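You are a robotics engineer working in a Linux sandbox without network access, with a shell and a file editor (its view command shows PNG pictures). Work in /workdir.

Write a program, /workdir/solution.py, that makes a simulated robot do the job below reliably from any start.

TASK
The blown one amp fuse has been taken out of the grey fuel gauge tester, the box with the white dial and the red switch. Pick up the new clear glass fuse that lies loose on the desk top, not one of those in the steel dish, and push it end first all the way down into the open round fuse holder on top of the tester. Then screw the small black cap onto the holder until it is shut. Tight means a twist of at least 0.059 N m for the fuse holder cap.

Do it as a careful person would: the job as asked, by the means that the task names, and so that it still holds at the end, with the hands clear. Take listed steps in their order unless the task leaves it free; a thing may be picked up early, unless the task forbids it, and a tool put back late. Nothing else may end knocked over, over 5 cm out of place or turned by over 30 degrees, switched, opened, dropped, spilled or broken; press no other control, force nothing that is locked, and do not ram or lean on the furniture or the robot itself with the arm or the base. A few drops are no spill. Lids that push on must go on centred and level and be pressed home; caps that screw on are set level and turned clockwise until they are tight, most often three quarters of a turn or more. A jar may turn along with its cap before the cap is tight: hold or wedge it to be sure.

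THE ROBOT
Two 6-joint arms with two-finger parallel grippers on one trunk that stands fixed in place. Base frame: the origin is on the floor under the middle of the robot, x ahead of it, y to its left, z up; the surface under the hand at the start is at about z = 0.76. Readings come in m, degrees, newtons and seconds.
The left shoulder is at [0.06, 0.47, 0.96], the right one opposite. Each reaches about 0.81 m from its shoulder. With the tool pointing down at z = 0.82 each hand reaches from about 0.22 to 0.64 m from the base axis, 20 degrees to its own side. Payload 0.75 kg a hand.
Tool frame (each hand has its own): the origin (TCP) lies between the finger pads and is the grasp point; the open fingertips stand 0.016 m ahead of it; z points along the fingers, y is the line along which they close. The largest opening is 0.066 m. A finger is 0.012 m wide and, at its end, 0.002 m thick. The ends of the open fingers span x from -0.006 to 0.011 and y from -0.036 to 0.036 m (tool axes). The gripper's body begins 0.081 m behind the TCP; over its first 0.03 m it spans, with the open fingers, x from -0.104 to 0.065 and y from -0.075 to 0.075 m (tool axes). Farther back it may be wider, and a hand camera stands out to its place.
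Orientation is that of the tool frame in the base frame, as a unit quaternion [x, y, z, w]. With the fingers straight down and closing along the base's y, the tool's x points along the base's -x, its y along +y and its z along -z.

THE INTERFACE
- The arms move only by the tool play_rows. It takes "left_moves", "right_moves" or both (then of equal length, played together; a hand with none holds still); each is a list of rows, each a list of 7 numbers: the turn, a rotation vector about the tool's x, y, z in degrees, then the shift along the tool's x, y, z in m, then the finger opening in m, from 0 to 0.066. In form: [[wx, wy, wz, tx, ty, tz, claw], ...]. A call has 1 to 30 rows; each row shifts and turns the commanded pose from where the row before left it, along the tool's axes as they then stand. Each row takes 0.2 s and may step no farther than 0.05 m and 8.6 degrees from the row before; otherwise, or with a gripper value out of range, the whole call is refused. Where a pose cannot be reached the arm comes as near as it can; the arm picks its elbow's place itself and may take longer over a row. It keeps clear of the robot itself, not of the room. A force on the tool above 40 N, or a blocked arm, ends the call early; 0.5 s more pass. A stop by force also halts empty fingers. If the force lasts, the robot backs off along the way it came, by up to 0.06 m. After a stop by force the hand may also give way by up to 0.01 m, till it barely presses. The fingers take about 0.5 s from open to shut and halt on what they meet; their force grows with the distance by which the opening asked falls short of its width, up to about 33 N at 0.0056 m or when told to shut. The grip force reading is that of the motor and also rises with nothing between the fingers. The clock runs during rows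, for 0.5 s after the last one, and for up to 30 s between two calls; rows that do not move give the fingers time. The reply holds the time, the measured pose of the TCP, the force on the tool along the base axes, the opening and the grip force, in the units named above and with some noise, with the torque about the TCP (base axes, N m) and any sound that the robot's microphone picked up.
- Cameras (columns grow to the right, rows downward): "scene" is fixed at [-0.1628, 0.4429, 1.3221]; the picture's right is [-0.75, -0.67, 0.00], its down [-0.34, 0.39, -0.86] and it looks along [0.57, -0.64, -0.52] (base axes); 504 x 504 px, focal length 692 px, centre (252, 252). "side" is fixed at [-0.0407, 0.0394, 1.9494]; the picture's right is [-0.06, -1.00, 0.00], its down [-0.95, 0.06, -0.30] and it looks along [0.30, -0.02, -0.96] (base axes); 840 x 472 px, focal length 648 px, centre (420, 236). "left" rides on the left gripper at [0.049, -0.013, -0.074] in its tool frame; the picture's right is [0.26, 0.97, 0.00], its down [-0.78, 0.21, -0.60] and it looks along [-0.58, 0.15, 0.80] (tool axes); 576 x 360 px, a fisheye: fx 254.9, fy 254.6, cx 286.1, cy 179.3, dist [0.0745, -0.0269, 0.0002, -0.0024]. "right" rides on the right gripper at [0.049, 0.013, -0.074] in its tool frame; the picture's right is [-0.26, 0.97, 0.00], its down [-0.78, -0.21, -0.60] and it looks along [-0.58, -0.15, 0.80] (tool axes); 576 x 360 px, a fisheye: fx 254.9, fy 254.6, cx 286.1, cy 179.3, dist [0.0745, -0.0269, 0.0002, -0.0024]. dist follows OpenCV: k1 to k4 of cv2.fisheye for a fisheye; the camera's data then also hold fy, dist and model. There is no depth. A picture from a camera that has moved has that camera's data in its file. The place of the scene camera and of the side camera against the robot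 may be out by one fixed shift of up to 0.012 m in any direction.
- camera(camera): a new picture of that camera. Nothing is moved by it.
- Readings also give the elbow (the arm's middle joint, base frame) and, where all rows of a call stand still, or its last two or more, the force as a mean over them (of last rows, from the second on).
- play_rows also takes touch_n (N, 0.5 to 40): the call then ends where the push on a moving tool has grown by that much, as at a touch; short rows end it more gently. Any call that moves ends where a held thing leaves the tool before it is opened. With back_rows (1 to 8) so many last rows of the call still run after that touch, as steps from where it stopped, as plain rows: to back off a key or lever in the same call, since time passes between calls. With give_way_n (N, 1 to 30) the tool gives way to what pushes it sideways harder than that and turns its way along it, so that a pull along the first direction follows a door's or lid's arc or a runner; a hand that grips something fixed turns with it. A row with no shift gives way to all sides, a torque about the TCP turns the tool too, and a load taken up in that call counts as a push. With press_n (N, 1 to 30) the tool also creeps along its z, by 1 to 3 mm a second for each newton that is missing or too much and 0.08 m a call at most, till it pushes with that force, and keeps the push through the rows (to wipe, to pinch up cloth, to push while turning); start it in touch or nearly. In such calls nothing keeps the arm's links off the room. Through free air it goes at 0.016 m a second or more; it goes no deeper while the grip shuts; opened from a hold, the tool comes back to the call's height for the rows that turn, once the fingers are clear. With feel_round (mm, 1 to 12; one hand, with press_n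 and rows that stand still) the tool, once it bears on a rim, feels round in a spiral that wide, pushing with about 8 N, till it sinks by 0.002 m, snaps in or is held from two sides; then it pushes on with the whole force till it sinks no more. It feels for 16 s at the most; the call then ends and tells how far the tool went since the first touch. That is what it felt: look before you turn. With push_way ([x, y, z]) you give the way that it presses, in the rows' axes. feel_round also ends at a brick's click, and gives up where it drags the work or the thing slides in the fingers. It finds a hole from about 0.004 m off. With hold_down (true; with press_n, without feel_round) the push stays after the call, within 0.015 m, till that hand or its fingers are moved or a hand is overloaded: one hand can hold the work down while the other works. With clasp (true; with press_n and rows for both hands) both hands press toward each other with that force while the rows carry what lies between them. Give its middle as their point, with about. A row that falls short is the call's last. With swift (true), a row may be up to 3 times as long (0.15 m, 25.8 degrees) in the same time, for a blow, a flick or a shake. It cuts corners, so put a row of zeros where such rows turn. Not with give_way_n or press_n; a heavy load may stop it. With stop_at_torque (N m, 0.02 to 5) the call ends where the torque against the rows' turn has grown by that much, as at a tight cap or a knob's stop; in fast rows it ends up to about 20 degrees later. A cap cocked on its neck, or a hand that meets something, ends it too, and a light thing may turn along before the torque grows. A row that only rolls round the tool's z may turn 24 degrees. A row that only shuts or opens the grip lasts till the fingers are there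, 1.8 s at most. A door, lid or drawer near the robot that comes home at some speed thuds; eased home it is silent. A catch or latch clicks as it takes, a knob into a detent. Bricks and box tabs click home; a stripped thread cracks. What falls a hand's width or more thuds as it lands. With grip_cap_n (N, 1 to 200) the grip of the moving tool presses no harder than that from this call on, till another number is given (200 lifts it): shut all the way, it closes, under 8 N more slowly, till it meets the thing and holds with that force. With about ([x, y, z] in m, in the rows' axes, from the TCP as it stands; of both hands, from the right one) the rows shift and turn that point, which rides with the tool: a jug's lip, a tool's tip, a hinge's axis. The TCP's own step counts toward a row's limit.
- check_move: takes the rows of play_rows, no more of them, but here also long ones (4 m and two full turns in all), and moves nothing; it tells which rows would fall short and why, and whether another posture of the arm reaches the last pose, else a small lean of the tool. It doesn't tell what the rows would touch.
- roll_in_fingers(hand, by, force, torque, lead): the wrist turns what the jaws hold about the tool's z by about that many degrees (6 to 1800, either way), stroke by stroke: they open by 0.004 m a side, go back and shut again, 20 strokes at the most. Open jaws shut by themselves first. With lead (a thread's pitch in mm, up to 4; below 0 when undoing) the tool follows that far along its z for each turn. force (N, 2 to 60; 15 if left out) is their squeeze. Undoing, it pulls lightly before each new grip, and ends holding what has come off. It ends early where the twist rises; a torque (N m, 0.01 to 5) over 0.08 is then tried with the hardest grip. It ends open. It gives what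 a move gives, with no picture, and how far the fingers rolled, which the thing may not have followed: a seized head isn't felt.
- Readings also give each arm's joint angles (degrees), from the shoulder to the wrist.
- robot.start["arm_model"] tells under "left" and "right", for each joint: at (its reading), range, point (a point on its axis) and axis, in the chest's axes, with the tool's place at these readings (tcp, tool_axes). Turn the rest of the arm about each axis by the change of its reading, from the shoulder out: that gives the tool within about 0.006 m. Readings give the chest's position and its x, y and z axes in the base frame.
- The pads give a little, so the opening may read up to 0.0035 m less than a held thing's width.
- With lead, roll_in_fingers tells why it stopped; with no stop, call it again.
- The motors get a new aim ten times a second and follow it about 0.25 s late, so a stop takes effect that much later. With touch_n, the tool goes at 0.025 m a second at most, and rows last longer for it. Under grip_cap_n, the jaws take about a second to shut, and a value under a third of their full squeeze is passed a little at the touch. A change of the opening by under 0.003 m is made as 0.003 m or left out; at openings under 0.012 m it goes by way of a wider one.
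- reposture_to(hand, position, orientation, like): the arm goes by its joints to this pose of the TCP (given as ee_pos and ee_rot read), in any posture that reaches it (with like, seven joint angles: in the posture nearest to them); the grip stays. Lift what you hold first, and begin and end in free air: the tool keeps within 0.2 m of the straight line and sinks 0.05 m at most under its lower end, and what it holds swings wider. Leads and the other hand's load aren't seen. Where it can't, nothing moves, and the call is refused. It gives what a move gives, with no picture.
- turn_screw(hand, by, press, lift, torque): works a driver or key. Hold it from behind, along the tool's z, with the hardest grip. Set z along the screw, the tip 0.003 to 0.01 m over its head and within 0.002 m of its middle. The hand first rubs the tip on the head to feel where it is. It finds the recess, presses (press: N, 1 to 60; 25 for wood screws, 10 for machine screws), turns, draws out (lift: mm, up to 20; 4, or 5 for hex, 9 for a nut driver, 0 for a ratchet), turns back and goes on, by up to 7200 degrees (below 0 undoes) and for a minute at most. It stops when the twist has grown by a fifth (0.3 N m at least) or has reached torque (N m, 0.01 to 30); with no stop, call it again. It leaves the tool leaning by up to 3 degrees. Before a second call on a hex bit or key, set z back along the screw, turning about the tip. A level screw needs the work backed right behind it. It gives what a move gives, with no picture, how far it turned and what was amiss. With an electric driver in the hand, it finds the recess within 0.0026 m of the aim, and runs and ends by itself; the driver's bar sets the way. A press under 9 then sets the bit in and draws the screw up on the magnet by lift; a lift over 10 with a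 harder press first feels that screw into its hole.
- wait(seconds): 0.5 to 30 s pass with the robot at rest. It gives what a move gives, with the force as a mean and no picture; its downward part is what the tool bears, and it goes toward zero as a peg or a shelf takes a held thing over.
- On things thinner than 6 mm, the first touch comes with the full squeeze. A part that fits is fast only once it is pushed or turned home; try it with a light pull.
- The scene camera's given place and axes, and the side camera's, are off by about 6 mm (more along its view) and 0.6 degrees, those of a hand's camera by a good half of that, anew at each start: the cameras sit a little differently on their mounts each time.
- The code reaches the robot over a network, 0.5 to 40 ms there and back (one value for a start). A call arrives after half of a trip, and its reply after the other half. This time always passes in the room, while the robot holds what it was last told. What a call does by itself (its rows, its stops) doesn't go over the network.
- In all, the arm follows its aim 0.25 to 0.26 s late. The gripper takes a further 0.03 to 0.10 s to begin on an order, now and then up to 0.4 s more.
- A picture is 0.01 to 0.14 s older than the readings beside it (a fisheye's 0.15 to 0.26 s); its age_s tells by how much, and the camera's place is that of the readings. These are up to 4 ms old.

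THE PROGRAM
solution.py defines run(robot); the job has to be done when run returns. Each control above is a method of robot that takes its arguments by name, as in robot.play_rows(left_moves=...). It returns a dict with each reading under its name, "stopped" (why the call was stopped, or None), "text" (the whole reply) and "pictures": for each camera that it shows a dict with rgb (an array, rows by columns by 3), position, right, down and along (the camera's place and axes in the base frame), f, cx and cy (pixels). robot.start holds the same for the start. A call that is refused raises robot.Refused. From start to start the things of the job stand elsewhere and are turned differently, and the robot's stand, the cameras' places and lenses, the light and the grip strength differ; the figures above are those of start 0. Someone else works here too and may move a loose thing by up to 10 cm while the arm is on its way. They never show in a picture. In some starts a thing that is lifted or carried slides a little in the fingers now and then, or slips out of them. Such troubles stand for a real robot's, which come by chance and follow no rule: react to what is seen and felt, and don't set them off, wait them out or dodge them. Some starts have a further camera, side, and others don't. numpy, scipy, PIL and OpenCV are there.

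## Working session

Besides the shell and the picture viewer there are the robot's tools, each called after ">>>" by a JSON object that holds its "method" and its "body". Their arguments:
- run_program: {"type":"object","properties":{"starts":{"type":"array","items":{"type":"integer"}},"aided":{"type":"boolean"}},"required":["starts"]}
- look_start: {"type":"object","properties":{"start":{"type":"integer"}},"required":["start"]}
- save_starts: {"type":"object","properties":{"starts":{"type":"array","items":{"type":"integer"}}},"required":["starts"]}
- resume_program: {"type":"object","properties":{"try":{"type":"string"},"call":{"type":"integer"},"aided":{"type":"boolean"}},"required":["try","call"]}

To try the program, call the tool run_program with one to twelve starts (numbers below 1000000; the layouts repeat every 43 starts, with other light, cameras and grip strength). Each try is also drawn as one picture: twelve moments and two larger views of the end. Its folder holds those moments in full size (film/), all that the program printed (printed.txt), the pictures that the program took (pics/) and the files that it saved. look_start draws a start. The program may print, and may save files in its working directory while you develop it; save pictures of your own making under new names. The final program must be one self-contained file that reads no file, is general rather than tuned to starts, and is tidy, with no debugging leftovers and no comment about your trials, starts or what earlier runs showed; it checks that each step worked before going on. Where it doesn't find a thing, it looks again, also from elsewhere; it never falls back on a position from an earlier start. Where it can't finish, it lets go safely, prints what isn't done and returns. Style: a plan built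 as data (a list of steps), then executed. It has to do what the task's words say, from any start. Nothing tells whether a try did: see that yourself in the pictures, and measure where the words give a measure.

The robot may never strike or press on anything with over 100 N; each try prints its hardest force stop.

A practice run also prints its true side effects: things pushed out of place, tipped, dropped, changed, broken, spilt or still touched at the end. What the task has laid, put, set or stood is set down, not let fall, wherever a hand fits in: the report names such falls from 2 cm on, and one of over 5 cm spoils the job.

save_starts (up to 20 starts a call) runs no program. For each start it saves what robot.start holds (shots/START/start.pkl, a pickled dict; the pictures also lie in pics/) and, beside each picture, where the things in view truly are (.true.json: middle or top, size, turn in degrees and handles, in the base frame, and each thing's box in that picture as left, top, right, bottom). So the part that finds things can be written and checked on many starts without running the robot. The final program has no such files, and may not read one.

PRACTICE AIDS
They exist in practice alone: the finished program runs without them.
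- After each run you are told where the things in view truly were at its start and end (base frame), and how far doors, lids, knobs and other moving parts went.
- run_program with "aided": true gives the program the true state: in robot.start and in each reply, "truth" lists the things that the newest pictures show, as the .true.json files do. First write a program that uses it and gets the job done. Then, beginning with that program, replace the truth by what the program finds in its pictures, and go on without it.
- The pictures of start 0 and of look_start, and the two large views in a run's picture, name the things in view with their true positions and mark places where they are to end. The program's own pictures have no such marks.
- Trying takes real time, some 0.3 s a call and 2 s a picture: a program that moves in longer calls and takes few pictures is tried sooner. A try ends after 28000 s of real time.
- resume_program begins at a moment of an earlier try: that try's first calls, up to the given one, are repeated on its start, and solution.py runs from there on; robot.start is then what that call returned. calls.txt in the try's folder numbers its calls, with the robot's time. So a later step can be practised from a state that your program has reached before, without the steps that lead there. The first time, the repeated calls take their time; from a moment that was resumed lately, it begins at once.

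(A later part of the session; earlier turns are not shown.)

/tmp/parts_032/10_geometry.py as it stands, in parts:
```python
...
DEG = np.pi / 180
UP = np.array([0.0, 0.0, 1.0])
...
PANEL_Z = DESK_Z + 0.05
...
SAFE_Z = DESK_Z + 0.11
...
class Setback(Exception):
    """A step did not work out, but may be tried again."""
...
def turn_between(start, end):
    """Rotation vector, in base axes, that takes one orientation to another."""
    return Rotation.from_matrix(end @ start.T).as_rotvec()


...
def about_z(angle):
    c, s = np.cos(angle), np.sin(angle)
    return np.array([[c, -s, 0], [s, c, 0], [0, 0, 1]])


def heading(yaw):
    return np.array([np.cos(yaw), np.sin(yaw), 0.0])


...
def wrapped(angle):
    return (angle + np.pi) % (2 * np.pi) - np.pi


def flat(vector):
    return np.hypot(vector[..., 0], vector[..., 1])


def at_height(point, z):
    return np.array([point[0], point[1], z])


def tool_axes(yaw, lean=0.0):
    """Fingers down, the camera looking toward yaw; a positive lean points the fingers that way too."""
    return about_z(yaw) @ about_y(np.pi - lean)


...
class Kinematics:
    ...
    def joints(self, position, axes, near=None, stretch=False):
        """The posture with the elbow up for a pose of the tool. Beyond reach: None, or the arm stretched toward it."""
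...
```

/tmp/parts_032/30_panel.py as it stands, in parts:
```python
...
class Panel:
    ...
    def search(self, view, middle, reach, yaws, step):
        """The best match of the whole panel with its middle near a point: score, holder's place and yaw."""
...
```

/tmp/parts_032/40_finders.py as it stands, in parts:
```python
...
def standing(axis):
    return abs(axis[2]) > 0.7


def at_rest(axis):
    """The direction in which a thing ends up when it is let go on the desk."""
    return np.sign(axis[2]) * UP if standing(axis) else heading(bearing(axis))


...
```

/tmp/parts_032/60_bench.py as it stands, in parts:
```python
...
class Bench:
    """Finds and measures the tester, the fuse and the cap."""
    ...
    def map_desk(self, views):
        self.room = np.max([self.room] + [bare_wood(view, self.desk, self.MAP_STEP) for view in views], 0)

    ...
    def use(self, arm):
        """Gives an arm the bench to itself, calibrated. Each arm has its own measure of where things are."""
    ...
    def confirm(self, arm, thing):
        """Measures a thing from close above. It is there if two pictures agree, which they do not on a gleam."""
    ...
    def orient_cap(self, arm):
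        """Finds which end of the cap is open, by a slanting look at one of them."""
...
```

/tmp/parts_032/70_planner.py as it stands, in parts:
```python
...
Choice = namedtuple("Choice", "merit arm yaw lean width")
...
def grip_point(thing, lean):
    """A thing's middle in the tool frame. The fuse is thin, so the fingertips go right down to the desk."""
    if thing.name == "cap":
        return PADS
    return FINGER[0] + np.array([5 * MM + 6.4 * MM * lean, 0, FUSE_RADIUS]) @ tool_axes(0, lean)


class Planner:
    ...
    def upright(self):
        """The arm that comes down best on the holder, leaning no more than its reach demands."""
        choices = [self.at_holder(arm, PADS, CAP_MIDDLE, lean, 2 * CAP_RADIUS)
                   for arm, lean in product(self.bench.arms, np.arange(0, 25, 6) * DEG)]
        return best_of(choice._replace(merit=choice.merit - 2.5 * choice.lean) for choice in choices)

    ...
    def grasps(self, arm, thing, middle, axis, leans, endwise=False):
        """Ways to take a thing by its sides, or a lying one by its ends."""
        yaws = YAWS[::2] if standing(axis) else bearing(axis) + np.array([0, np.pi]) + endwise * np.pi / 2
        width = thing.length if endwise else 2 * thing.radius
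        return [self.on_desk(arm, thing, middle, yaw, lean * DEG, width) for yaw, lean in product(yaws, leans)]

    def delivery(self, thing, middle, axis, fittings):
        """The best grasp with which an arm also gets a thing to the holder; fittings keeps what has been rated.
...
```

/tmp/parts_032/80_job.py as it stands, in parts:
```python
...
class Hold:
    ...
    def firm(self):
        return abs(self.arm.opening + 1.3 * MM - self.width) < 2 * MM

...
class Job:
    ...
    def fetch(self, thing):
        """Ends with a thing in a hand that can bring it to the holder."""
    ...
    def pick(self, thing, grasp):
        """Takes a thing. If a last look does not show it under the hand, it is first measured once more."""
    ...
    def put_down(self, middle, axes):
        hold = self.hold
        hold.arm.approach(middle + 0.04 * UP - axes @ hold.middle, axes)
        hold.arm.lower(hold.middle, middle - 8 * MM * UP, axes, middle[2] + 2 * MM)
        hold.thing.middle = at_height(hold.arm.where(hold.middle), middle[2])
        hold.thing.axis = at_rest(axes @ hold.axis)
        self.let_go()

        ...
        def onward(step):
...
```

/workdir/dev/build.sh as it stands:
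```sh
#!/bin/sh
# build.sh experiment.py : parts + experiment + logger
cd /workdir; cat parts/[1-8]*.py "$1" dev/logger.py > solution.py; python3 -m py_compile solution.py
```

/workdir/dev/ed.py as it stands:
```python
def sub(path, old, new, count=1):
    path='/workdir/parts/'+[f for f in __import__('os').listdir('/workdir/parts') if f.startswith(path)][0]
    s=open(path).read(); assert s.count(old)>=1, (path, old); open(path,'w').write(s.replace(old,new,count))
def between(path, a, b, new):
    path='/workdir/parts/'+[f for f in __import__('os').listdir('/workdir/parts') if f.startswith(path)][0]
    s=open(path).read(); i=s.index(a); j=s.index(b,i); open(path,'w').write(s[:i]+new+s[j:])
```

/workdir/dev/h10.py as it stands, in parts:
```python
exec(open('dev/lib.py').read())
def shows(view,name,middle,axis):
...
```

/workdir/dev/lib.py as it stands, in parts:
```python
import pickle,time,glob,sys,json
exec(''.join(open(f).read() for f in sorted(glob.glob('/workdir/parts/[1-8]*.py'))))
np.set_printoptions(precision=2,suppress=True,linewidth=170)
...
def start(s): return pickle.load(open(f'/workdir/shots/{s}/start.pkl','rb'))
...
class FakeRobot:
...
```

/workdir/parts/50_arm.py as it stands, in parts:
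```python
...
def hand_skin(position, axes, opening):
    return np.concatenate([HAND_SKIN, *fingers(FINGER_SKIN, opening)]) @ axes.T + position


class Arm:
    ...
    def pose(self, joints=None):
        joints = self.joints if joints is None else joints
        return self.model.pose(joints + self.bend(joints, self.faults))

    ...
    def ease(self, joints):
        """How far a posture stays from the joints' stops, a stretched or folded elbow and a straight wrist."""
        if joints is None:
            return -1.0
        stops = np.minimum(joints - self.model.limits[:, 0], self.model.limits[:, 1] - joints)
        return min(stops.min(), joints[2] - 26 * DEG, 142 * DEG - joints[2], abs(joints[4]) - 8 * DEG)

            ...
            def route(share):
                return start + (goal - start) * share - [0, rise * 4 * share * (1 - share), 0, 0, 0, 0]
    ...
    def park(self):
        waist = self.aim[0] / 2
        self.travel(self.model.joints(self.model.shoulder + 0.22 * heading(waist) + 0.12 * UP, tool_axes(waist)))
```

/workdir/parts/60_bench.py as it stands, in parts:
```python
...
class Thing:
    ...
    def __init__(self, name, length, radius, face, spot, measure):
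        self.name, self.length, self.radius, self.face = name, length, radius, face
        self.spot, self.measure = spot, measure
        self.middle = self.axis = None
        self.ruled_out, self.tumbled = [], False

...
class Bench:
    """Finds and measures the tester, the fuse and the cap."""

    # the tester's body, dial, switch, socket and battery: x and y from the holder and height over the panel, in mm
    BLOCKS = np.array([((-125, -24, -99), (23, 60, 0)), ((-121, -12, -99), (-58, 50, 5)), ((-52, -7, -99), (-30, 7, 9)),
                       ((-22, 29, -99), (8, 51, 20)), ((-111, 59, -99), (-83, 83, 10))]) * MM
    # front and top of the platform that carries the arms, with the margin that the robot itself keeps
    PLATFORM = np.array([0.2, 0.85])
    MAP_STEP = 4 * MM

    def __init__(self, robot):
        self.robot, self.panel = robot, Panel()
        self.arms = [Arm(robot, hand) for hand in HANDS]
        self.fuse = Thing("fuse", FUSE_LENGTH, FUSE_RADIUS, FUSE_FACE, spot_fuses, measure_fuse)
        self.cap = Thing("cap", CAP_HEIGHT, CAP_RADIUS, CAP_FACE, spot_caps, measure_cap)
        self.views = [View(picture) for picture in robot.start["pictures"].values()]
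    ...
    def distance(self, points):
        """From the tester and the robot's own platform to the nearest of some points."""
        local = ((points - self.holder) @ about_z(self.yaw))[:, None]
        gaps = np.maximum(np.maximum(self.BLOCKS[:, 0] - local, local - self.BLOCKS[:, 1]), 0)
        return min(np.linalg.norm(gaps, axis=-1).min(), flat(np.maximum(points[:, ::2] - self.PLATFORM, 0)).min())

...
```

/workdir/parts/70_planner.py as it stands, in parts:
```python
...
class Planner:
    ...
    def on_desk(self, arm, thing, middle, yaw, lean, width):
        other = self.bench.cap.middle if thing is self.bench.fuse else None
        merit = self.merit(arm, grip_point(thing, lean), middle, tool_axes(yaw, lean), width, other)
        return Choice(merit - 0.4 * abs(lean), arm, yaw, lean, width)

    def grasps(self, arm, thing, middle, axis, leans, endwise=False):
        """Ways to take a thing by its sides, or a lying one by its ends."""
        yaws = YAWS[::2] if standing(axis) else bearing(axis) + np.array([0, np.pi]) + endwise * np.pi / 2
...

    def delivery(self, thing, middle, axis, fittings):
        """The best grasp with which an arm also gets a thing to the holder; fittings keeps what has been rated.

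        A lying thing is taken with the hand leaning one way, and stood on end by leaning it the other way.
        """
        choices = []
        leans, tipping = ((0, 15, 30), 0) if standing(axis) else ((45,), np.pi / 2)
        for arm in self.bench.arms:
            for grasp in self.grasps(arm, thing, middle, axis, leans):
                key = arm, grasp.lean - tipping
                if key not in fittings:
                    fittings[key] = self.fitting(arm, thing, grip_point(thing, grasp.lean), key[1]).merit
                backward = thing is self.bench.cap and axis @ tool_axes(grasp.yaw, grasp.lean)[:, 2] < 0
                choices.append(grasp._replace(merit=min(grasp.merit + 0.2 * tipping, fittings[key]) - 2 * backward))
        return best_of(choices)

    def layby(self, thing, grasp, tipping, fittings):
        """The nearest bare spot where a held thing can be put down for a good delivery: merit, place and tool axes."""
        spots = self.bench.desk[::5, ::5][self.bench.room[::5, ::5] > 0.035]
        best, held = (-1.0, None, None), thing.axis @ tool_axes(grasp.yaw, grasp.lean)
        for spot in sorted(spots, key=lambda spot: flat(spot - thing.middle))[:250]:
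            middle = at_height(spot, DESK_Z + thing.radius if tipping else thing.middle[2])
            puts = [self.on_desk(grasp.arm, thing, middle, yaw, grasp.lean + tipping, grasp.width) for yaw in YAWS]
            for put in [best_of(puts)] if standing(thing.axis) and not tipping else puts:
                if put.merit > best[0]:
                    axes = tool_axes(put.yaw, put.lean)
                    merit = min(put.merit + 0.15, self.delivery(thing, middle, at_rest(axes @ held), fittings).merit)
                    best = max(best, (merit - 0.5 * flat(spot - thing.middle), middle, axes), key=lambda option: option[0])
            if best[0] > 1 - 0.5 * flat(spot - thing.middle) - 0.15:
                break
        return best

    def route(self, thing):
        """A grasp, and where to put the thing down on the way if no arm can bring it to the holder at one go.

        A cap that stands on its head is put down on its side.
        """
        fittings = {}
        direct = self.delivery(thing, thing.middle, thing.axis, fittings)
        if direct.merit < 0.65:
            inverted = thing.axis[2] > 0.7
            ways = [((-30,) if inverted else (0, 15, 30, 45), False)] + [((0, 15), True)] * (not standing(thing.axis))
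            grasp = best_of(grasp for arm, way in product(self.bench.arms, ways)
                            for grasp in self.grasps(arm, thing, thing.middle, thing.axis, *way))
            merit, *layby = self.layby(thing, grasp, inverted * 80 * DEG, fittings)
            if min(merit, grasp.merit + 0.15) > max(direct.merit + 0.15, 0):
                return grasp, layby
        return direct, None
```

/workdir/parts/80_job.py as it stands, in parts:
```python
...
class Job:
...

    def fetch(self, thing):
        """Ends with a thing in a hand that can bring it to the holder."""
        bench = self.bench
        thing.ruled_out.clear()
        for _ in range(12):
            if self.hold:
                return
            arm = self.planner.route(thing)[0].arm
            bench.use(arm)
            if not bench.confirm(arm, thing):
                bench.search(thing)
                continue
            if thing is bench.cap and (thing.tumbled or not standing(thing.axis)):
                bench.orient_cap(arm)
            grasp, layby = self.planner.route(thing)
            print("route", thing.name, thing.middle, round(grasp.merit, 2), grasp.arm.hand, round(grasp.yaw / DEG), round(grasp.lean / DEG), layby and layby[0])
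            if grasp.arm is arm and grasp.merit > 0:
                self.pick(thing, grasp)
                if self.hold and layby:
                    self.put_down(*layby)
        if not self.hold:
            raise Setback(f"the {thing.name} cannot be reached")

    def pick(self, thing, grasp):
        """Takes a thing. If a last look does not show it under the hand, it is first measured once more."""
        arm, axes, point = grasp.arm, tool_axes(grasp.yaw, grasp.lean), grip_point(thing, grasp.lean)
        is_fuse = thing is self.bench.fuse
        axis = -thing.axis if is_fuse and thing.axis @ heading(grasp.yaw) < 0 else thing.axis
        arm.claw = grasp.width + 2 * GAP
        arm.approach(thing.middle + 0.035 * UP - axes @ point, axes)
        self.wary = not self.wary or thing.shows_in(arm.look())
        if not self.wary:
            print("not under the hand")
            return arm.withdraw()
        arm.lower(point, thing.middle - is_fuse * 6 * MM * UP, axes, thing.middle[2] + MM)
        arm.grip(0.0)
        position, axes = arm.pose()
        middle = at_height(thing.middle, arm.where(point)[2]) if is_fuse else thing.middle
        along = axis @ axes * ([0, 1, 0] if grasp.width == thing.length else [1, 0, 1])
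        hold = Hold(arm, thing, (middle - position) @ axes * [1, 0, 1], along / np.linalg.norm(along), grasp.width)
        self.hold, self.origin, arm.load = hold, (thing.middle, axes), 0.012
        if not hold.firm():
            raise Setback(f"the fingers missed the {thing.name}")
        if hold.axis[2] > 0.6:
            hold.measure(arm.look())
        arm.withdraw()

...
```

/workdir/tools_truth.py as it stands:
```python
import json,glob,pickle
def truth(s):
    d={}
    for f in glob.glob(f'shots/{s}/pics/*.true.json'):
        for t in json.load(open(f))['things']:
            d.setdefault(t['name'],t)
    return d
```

```bash
cd /workdir && cat > dev/y5.py <<'E'
exec(open('dev/lib.py').read())
for s in (range(30) if len(sys.argv)<2 else map(int,sys.argv[1:])):
    S=start(s); j=Job(FakeRobot(S)); b=j.bench; fixed=[v for v in b.views if v.fisheye is None]; b.map_desk(fixed); T=truth(s)
    b.holder=at_height(T['tester fuse holder']['top'],PANEL_Z); b.yaw=T['tester fuse holder']['yaw']*DEG
    b.fuse.middle=np.array(T['one amp fuse']['centre']); b.fuse.axis=heading((T['one amp fuse']['yaw']+90)*DEG); b.cap.middle=np.array(T['fuse holder cap']['centre']); b.cap.axis=-UP
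    out=f'{s:2d}'
    for th in (b.fuse,b.cap):
        t=time.time(); g,l=j.planner.route(th,*[b.arms]*(j.planner.route.__code__.co_argcount>2)); out+=f' | {g.arm.hand[0]} m{g.merit:.2f} y{g.yaw/DEG:4.0f} l{g.lean/DEG:3.0f}'
        if l:
            ax=at_rest(l[1]@(th.axis@tool_axes(g.yaw,g.lean)))
            d=j.planner.delivery(th,l[0],ax,{},*[b.arms]*(j.planner.delivery.__code__.co_argcount>5)); out+=f' ->({l[0][0]:.2f},{l[0][1]:.2f}) {d.arm.hand[0]} m{d.merit:.2f} y{d.yaw/DEG:4.0f}'
        out+=f' {time.time()-t:.0f}s'
    u=j.planner.upright(); print(out,f'| up {u.arm.hand[0]} m{u.merit:.2f} l{u.lean/DEG:.0f}',flush=True)
E
python3 dev/y5.py > /tmp/new.txt & 
sed 's#/workdir/parts/#/tmp/parts_032/#' dev/lib.py > /tmp/lib_old.py; sed "s#dev/lib.py#/tmp/lib_old.py#" dev/y5.py > /tmp/y5old.py; python3 /tmp/y5old.py > /tmp/old.txt; wait; paste -d'\n' /tmp/old.txt /tmp/new.txt
```

```text
 0 | r m1.00 y 270 l  0 ->(0.26,-0.11) l m0.75 y-105 3s | r m0.88 y  60 l 15 0s | up l m1.00 l0
 0 | r m1.00 y 270 l  0 ->(0.36,-0.07) r m0.53 y  90 7s | r m0.88 y  60 l 15 0s | up l m1.00 l0
 1 | r m0.66 y   0 l 45 0s | r m0.88 y  60 l 15 ->(0.30,-0.03) l m0.89 y 300 2s | up l m1.00 l0
 1 | r m0.66 y   0 l 45 0s | r m0.88 y  60 l 15 ->(0.30,-0.03) l m0.89 y 300 4s | up l m1.00 l0
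 2 | r m0.87 y   0 l 45 0s | r m0.89 y  30 l 15 0s | up l m1.00 l0
 2 | r m0.87 y   0 l 45 0s | r m0.89 y  30 l 15 0s | up l m1.00 l0
 3 | r m0.87 y   0 l 45 0s | r m0.72 y  90 l 30 0s | up l m1.00 l0
 3 | r m0.87 y   0 l 45 0s | r m0.72 y  90 l 30 0s | up l m1.00 l0
 4 | r m0.70 y   0 l 45 0s | r m0.89 y  30 l 15 0s | up l m1.00 l0
 4 | r m0.70 y   0 l 45 0s | r m0.89 y  30 l 15 0s | up l m1.00 l0
 5 | r m0.78 y   0 l 45 0s | r m0.72 y  90 l 30 0s | up l m0.83 l0
 5 | r m0.78 y   0 l 45 0s | r m0.72 y  90 l 30 0s | up l m0.83 l0
 6 | r m0.57 y   0 l 45 3s | r m0.97 y   0 l  0 0s | up l m1.00 l0
 6 | r m0.57 y   0 l 45 6s | r m0.97 y   0 l  0 0s | up l m1.00 l0
 7 | r m0.80 y   0 l 45 0s | r m0.72 y  90 l 30 0s | up l m0.82 l0
 7 | r m0.80 y   0 l 45 0s | r m0.72 y  90 l 30 0s | up l m0.82 l0
 8 | r m1.00 y 270 l  0 ->(0.34,-0.07) l m0.77 y 330 2s | r m0.88 y  60 l 15 0s | up l m1.00 l0
 8 | r m0.58 y   0 l 45 5s | r m0.88 y  60 l 15 0s | up l m1.00 l0
 9 | r m1.00 y 180 l  0 ->(0.32,-0.03) l m0.86 y 345 2s | r m0.89 y  30 l 15 ->(0.32,-0.03) l m0.83 y 270 3s | up l m1.00 l0
 9 | r m0.63 y   0 l 45 7s | r m0.89 y  30 l 15 ->(0.32,-0.03) l m0.83 y 270 7s | up l m1.00 l0
10 | r m0.87 y  90 l 15 ->(0.44,-0.09) r m0.73 y 105 1s | r m0.54 y   0 l 30 2s | up l m1.00 l0
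10 | r m0.87 y  90 l 15 ->(0.44,-0.09) r m0.73 y 105 3s | r m0.54 y   0 l 30 4s | up l m1.00 l0
11 | r m1.00 y  90 l  0 ->(0.38,-0.13) r m0.88 y 105 0s | r m0.89 y  30 l 15 0s | up l m1.00 l0
11 | r m1.00 y  90 l  0 ->(0.38,-0.13) r m0.88 y 105 0s | r m0.89 y  30 l 15 0s | up l m1.00 l0
12 | r m0.81 y   0 l 45 0s | r m0.72 y  90 l 30 0s | up l m0.99 l0
12 | r m0.81 y   0 l 45 0s | r m0.72 y  90 l 30 0s | up l m0.99 l0
13 | r m0.67 y   0 l 45 0s | r m0.83 y   0 l 15 0s | up l m1.00 l0
13 | r m0.67 y   0 l 45 0s | r m0.83 y   0 l 15 0s | up l m1.00 l0
14 | r m0.58 y   0 l 45 2s | r m0.88 y  60 l 15 ->(0.28,-0.05) l m0.84 y 270 1s | up l m1.00 l0
14 | r m0.58 y   0 l 45 5s | r m0.88 y  60 l 15 ->(0.28,-0.05) l m0.84 y 270 3s | up l m1.00 l0
15 | r m0.80 y   0 l 45 0s | r m0.88 y  60 l 15 0s | up l m0.99 l0
15 | r m0.80 y   0 l 45 0s | r m0.88 y  60 l 15 0s | up l m0.99 l0
16 | r m0.87 y   0 l 45 0s | r m0.89 y  30 l 15 0s | up r m0.31 l12
16 | r m0.87 y   0 l 45 0s | r m0.89 y  30 l 15 0s | up r m0.31 l12
17 | r m0.87 y   0 l 45 0s | r m0.89 y  30 l 15 0s | up l m1.00 l0
17 | r m0.87 y   0 l 45 0s | r m0.89 y  30 l 15 0s | up l m1.00 l0
18 | r m0.67 y   0 l 45 0s | r m0.83 y   0 l 15 0s | up l m1.00 l0
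18 | r m0.67 y   0 l 45 0s | r m0.83 y   0 l 15 0s | up l m1.00 l0
19 | r m0.85 y   0 l 45 0s | r m0.72 y   0 l 30 0s | up l m1.00 l0
19 | r m0.85 y   0 l 45 0s | r m0.72 y   0 l 30 0s | up l m1.00 l0
20 | r m0.73 y   0 l 45 0s | r m0.87 y  30 l 15 0s | up l m1.00 l0
20 | r m0.73 y   0 l 45 0s | r m0.87 y  30 l 15 0s | up l m1.00 l0
21 | r m0.61 y  90 l 15 ->(0.36,-0.01) l m0.88 y -15 0s | r m0.64 y  60 l 30 ->(0.38,0.01) l m0.89 y 300 0s | up l m1.00 l0
21 | r m0.61 y  90 l 15 ->(0.36,-0.01) l m0.88 y -15 0s | r m0.64 y  60 l 30 ->(0.38,0.01) l m0.89 y 300 1s | up l m1.00 l0
22 | r m0.61 y  90 l 15 ->(0.32,-0.01) l m0.88 y -15 0s | r m0.64 y  60 l 30 2s | up l m0.74 l0
22 | r m0.61 y  90 l 15 ->(0.42,-0.03) r m0.74 y  90 3s | r m0.64 y  60 l 30 4s | up l m0.74 l0
23 | r m1.00 y 180 l  0 ->(0.32,-0.03) l m0.86 y 345 1s | r m0.89 y  30 l 15 ->(0.34,-0.01) l m0.89 y 300 2s | up l m1.00 l0
23 | r m1.00 y 180 l  0 ->(0.36,-0.03) l m0.80 y -15 4s | r m0.89 y  30 l 15 ->(0.34,-0.01) l m0.89 y 300 4s | up l m1.00 l0
24 | r m0.86 y   0 l 45 0s | r m0.72 y  90 l 30 0s | up l m1.00 l0
24 | r m0.86 y   0 l 45 0s | r m0.72 y  90 l 30 0s | up l m1.00 l0
25 | r m0.87 y   0 l 45 0s | r m0.72 y  90 l 30 0s | up l m1.00 l0
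25 | r m0.87 y   0 l 45 0s | r m0.72 y  90 l 30 0s | up l m1.00 l0
26 | l m0.91 y 315 l  0 ->(0.36,0.23) l m0.93 y  75 0s | l m0.87 y 210 l 15 0s | up l m0.62 l0
26 | l m0.91 y 315 l  0 ->(0.36,0.23) l m0.93 y  75 0s | l m0.87 y 210 l 15 0s | up l m0.62 l0
27 | r m1.00 y 270 l  0 ->(0.32,-0.03) l m0.86 y 345 0s | r m0.88 y  60 l 15 ->(0.36,-0.01) l m0.88 y 300 1s | up l m1.00 l0
27 | r m1.00 y 270 l  0 ->(0.28,-0.07) l m0.87 y 255 2s | r m0.88 y  60 l 15 ->(0.36,-0.01) l m0.88 y 300 2s | up l m1.00 l0
28 | r m1.00 y   0 l  0 ->(0.28,-0.07) l m0.87 y 255 2s | r m1.00 y   0 l  0 ->(0.32,-0.03) l m0.89 y 300 3s | up l m1.00 l0
28 | r m1.00 y   0 l  0 ->(0.28,-0.07) l m0.87 y 255 4s | r m1.00 y   0 l  0 ->(0.32,-0.03) l m0.89 y 300 7s | up l m1.00 l0
29 | r m0.73 y   0 l 45 0s | r m0.73 y 120 l 30 0s | up l m0.77 l0
29 | r m0.73 y   0 l 45 0s | r m0.73 y 120 l 30 0s | up l m0.77 l0
```

```bash
cd /workdir && cat > dev/exp.py <<'E'

def run(robot):
    b=Bench(robot); out=[]
    for a in b.arms: a.park()
    for a,y in ((b.arms[0],-0.04),(b.arms[1],-0.08)):
        for yaw,lean in ((0,45),(330,45),(300,45),(30,45),(0,30),(0,15),(0,0),(180,0),(90,0),(270,0),(60,15),(300,15)):
            ax=tool_axes(yaw*DEG,lean*DEG)
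            def ok(x):
                p=np.array([x,y,0.772]); q=a.model.joints(p,ax)
                if a.ease(q)<0: return None
                post=[a.aim,a.model.joints(p+[0.03,0,0.13],ax,stretch=True),a.model.joints(p+[0,0,0.1],ax,stretch=True),q]
                poses=[a.model.pose(j) for j in post]
                rows=[np.r_[turn_between(A,B)@A/DEG,(Q-P)@A,0.02].tolist() for (P,A),(Q,B) in zip(poses,poses[1:])]
                r=robot.check_move(**{a.hand+'_moves':rows}); return r['text']
            first=None
            for x in np.arange(0.35,0.19,-0.015):
                t=ok(x)
                if t is None: continue
                if first is None: first=t
                if 'short' in t or 'robot' in t:
                    print(a.hand,yaw,lean,round(x,3),t[:150].replace('\n',' ')); out.append((a.hand,y,yaw,lean,x)); break
            else: print(a.hand,yaw,lean,'free',(first or '')[:80])
    print(out)
E
dev/build.sh dev/exp.py
```

```text
(no output)
```

>>> {"method": "run_program", "body": {"starts": [2], "aided": true}}

```text
start 2: the program ran to its end; ended at 8 s after 172 calls; force stops 0; side effects: none; picture: runs/033_start2/film.png
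truly, at the start (base frame, m): one amp fuse middle [0.37, -0.11, 0.763], turned -90.0 degrees; tester fuse holder top [0.321, 0.052, 0.794], turned 180.0 degrees; fuel gauge tester middle [0.373, 0.024, 0.795], turned 180.0 degrees; tester switch middle [0.362, 0.052, 0.814], turned to -10.0 degrees (shut -10.0, open 10.0); fuel gauge needle middle [0.421, 0.034, 0.812], turned to -0.0 degrees (shut 0.0, open 100.0); tester battery middle [0.418, -0.019, 0.796], turned 180.0 degrees; fuse holder cap middle [0.44, -0.13, 0.77], turned -90.0 degrees; test probe middle [0.514, 0.212, 0.768], turned 108.0 degrees; test probe middle [0.539, 0.203, 0.768], turned 104.0 degrees; smoked five amp fuse middle [0.61, -0.138, 0.767], turned -90.0 degrees; five amp fuse middle [0.61, -0.114, 0.767], turned -85.0 degrees; fuse dish middle [0.61, -0.115, 0.77], turned -90.0 degrees; fifteen amp fuse middle [0.614, -0.126, 0.767], turned -95.0 degrees; black lead plug middle [0.61, 0.252, 0.797], turned -70.0 degrees; red lead plug middle [0.628, 0.22, 0.797], turned -70.0 degrees; smoked one amp fuse middle [0.635, -0.12, 0.767], turned 0.0 degrees
truly, at the end (base frame, m): one amp fuse middle [0.37, -0.11, 0.763], turned -90.0 degrees; tester fuse holder top [0.321, 0.052, 0.794], turned 180.0 degrees; fuel gauge tester middle [0.373, 0.024, 0.795], turned 180.0 degrees; test probe middle [0.514, 0.212, 0.768], turned 108.0 degrees; tester switch middle [0.362, 0.052, 0.814], turned to -10.0 degrees (shut -10.0, open 10.0); fuse holder cap middle [0.44, -0.13, 0.77], turned -90.0 degrees; test probe middle [0.539, 0.203, 0.768], turned 104.0 degrees
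truly, parts that move: tester switch turns from -10 (shut) to 10 (open) degrees: -10 at the start, -10 to -10 on the way, -10 at the end; fuel gauge needle turns from 0 (shut) to 100 (open) degrees: -0 at the start, -0 to -0 on the way, -0 at the end
w 3 (row 3: the arm would meet the robot's body; short by 0.006 m and 0.0 degrees; no clear posture reaches the last po
right 0 0 0.2 right hand would fall short: row 3 (row 3: the arm would meet the robot's body; short by 0.015 m and 0.0 degrees; no clear posture reaches the last po
right 180 0 0.2 right hand would fall short: row 3 (row 3: the arm would meet the robot's body; short by 0.012 m and 0.0 degrees; no clear posture reaches the last po
right 90 0 0.23 right hand would fall short: row 3 (row 3: the arm would meet the robot's body; short by 0.029 m and 0.0 degrees; no clear posture reaches the last po
right 270 0 0.23 right hand would fall short: row 3 (row 3: the arm would meet the robot's body; short by 0.009 m and 0.0 degrees; no clear posture reaches the last po
right 60 15 0.245 right hand would fall short: row 3 (row 3: the arm would meet the robot's body; short by 0.019 m and 0.0 degrees; no clear posture reaches the last po
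right 300 15 0.245 right hand would fall short: row 3 (row 3: the arm would meet the robot's body; short by 0.017 m and 0.0 degrees; no clear posture reaches the last po
[('left', -0.04, 0, 45, np.float64(0.2749999999999999)), ('left', -0.04, 330, 45, np.float64(0.2749999999999999)), ('left', -0.04, 300, 45, np.float64(0.2749999999999999)), ('left', -0.04, 30, 45, np.float64(0.2599999999999999)), ('left', -0.04, 0, 30, np.float64(0.2599999999999999)), ('left', -0.04, 0, 15, np.float64(0.21499999999999986)), ('left', -0.04, 0, 0, np.float64(0.19999999999999984)), ('left', -0.04, 180, 0, np.float64(0.35)), ('left', -0.04, 90, 0, np.float64(0.22999999999999987)), ('left', -0.04, 270, 0, np.float64(0.22999999999999987)), ('left', -0.04, 60, 15, np.float64(0.24499999999999988)), ('left', -0.04, 300, 15, np.float64(0.24499999999999988)), ('right', -0.08, 0, 45, np.float64(0.2749999999999999)), ('right', -0.08, 330, 45, np.float64(0.2749999999999999)), ('right', -0.08, 300, 45, np.float64(0.2749999999999999)), ('right', -0.08, 30, 45, np.float64(0.2749999999999999)), ('right', -0.08, 0, 30, np.float64(0.2599999999999999)), ('right', -0.08, 0, 15, np.float64(0.24499999999999988)), ('right', -0.08, 0, 0, np.float64(0.19999999999999984)), ('right', -0.08, 180, 0, np.float64(0.19999999999999984)), ('right', -0.08, 90, 0, np.float64(0.22999999999999987)), ('right', -0.08, 270, 0, np.float64(0.22999999999999987)), ('right', -0.08, 60, 15, np.float64(0.24499999999999988)), ('right', -0.08, 300, 15, np.float64(0.24499999999999988))]
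```

```bash
cd /workdir && grep -c . runs/033_start2/printed.txt && grep "left 180" runs/033_start2/printed.txt | cut -c1-200; python3 - <<'E'
exec(open('dev/lib.py').read())
obs=[(0,45,.275),(330,45,.275),(300,45,.275),(30,45,.275),(0,30,.26),(0,15,.245),(0,0,.2),(180,0,.2),(90,0,.23),(270,0,.23),(60,15,.245),(300,15,.245)]
print('obs      ',[int(o[2]*1000+7) for o in obs])
for X,Z in [(.2,.85),(.18,.85),(.16,.85),(.17,.86),(.17,.84),(.16,.86),(.16,.87),(.18,.83),(.19,.8)]:
    row=[]
    for yaw,lean,x in obs:
        sk=hand_skin(np.array([0,0,.772]),tool_axes(yaw*DEG,lean*DEG),0.02); low=sk[sk[:,2]<Z]; row.append(int(1000*(X-low[:,0].min())))
    print(X,Z,row)
E
```

```text
25
left 180 0 0.35 left hand would fall short: row 1 (row 1: the arm is stretched; short by 0.004 m and 1.0 degrees; another posture of the arm reaches the last pose)
obs       [282, 282, 282, 282, 267, 252, 207, 207, 237, 237, 252, 252]
0.2 0.85 [330, 328, 314, 328, 316, 287, 265, 215, 243, 243, 290, 290]
0.18 0.85 [310, 308, 294, 308, 296, 267, 245, 195, 223, 223, 270, 270]
0.16 0.85 [290, 288, 274, 288, 276, 247, 225, 175, 203, 203, 250, 250]
0.17 0.86 [300, 298, 284, 298, 286, 260, 235, 274, 245, 245, 262, 262]
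0.17 0.84 [300, 298, 284, 298, 283, 254, 189, 185, 213, 213, 238, 238]
0.16 0.86 [290, 288, 274, 288, 276, 250, 225, 264, 235, 235, 252, 252]
0.16 0.87 [290, 288, 274, 288, 276, 252, 225, 264, 235, 235, 253, 253]
0.18 0.83 [310, 308, 294, 308, 287, 261, 199, 195, 223, 223, 246, 246]
0.19 0.8 [308, 307, 275, 307, 280, 212, 206, 201, 225, 225, 231, 231]
```

```bash
cd /workdir && python3 - <<'E'
exec(open('dev/ed.py').read())
sub('60','PLATFORM = np.array([0.2, 0.85])','PLATFORM = np.array([0.18, 0.85])')
sub('60','''        local = ((points - self.holder) @ about_z(self.yaw))[:, None]
        gaps = np.maximum(np.maximum(self.BLOCKS[:, 0] - local, local - self.BLOCKS[:, 1]), 0)
''','''        points = points[points[:, 2] <= max(points[:, 2].min(), SAFE_Z)]
        local = ((points - self.holder) @ about_z(self.yaw))[:, None]
        gaps = np.maximum(np.maximum(self.BLOCKS[:, 0] - local, local - self.BLOCKS[:, 1]), 0)
''')
sub('60','self.ruled_out, self.tumbled = [], False','self.ruled_out, self.misses, self.tumbled = [], [], False')
sub('70','''        merit = self.merit(arm, grip_point(thing, lean), middle, tool_axes(yaw, lean), width, other)
        return Choice(merit - 0.4 * abs(lean), arm, yaw, lean, width)
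''','''        merit = self.merit(arm, grip_point(thing, lean), middle, tool_axes(yaw, lean), width, other)
        misses = sum(miss.arm is arm and miss.lean == lean and abs(wrapped(miss.yaw - yaw)) < 20 * DEG
                     and flat(place - middle) < 0.015 for miss, place in thing.misses)
        return Choice(merit - 0.4 * abs(lean) - 0.3 * misses, arm, yaw, lean, width)
''')
sub('70','def delivery(self, thing, middle, axis, fittings):','def delivery(self, thing, middle, axis, fittings, arms):')
sub('70','''        for arm in self.bench.arms:
            for grasp in self.grasps(arm, thing, middle, axis, leans):''','''        for arm in arms:
            for grasp in self.grasps(arm, thing, middle, axis, leans):''')
sub('70','''                    merit = min(put.merit + 0.15, self.delivery(thing, middle, at_rest(axes @ held), fittings).merit)
''','''                    onward = self.delivery(thing, middle, at_rest(axes @ held), fittings, self.bench.arms)
                    merit = min(put.merit + 0.15, onward.merit)
''')
sub('70','''    def route(self, thing):
        """A grasp, and where to put the thing down on the way if no arm can bring it to the holder at one go.
''','''    def route(self, thing, arms):
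        """A grasp for one of some arms, and where to put the thing down if it cannot get to the holder at one go.
''')
sub('70','self.delivery(thing, thing.middle, thing.axis, fittings)','self.delivery(thing, thing.middle, thing.axis, fittings, arms)')
sub('70','for arm, way in product(self.bench.arms, ways)','for arm, way in product(arms, ways)')
between('80','    def fetch(self, thing):','    def pick(','''    def fetch(self, thing):
        """Ends with a thing in a hand that can bring it to the holder. An arm that was called to it does not pass it back."""
        bench, arm, passed = self.bench, None, False
        thing.ruled_out.clear()
        for _ in range(12):
            if self.hold:
                return
            arm = arm or self.planner.route(thing, bench.arms)[0].arm
            bench.use(arm)
            if not bench.confirm(arm, thing):
                bench.search(thing)
                arm, passed = None, False
                continue
            if thing is bench.cap and (thing.tumbled or not standing(thing.axis)):
                bench.orient_cap(arm)
            grasp, layby = self.planner.route(thing, [arm] if passed else bench.arms)
            print("route", thing.name, thing.middle, round(grasp.merit, 2), grasp.arm.hand, round(grasp.yaw / DEG), round(grasp.lean / DEG), layby and layby[0])
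            if grasp.arm is not arm or grasp.merit <= 0:
                arm, passed = next(other for other in bench.arms if other is not arm), True
                continue
            self.pick(thing, grasp)
            if self.hold and layby:
                self.put_down(*layby)
                arm, passed = None, False
        if not self.hold:
            raise Setback(f"the {thing.name} cannot be reached")

''')
sub('80','''        if not hold.firm():
            raise Setback(f"the fingers missed''','''        if not hold.firm():
            thing.misses.append((grasp, thing.middle))
            raise Setback(f"the fingers missed''')
E
python3 dev/y5.py 0 8 9 22 23 27 28 6 14; dev/build.sh /dev/null
```

```text
 0 | r m1.00 y 270 l  0 ->(0.34,-0.11) l m0.57 y 330 6s | r m0.88 y  60 l 15 0s | up l m1.00 l0
 8 | r m1.00 y 270 l  0 ->(0.34,-0.07) l m0.77 y 330 4s | r m0.88 y  60 l 15 0s | up l m1.00 l0
 9 | r m0.63 y   0 l 45 6s | r m0.89 y  30 l 15 ->(0.32,-0.03) l m0.83 y 270 5s | up l m1.00 l0
22 | r m0.61 y  90 l 15 ->(0.34,-0.03) l m0.83 y -15 1s | r m0.64 y  60 l 30 3s | up l m0.74 l0
23 | r m1.00 y 180 l  0 ->(0.34,-0.01) l m0.88 y -15 2s | r m0.89 y  30 l 15 ->(0.34,-0.01) l m0.89 y 300 3s | up l m1.00 l0
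27 | r m1.00 y 270 l  0 ->(0.28,-0.07) l m0.87 y 255 1s | r m0.88 y  60 l 15 ->(0.36,-0.01) l m0.88 y 300 1s | up l m1.00 l0
28 | r m1.00 y   0 l  0 ->(0.28,-0.07) l m0.87 y 255 3s | r m1.00 y   0 l  0 ->(0.32,-0.03) l m0.89 y 300 5s | up l m1.00 l0
 6 | r m0.57 y   0 l 45 5s | r m0.97 y   0 l  0 0s | up l m1.00 l0
14 | r m0.58 y   0 l 45 4s | r m0.88 y  60 l 15 ->(0.28,-0.05) l m0.89 y 300 2s | up l m1.00 l0
```

```bash
cd /workdir && ls runs | awk -F_start '$1>="024"{print $2%43}' | sort -n | uniq -c | awk '{printf "%s:%s ",$2,$1}'; df -h /workdir | tail -1; du -sh runs
```

```text
0:1 1:1 2:3 3:2 4:1 5:1 7:3 8:1 9:1 10:1 11:2 12:1 13:2 14:1 15:1 16:2 17:1 18:1 19:1 20:1 21:1 23:2 24:1 25:1 26:3 27:1 28:1 29:1 /dev/vda        252G  6.8G   75G   9% /
4.5G	runs
```

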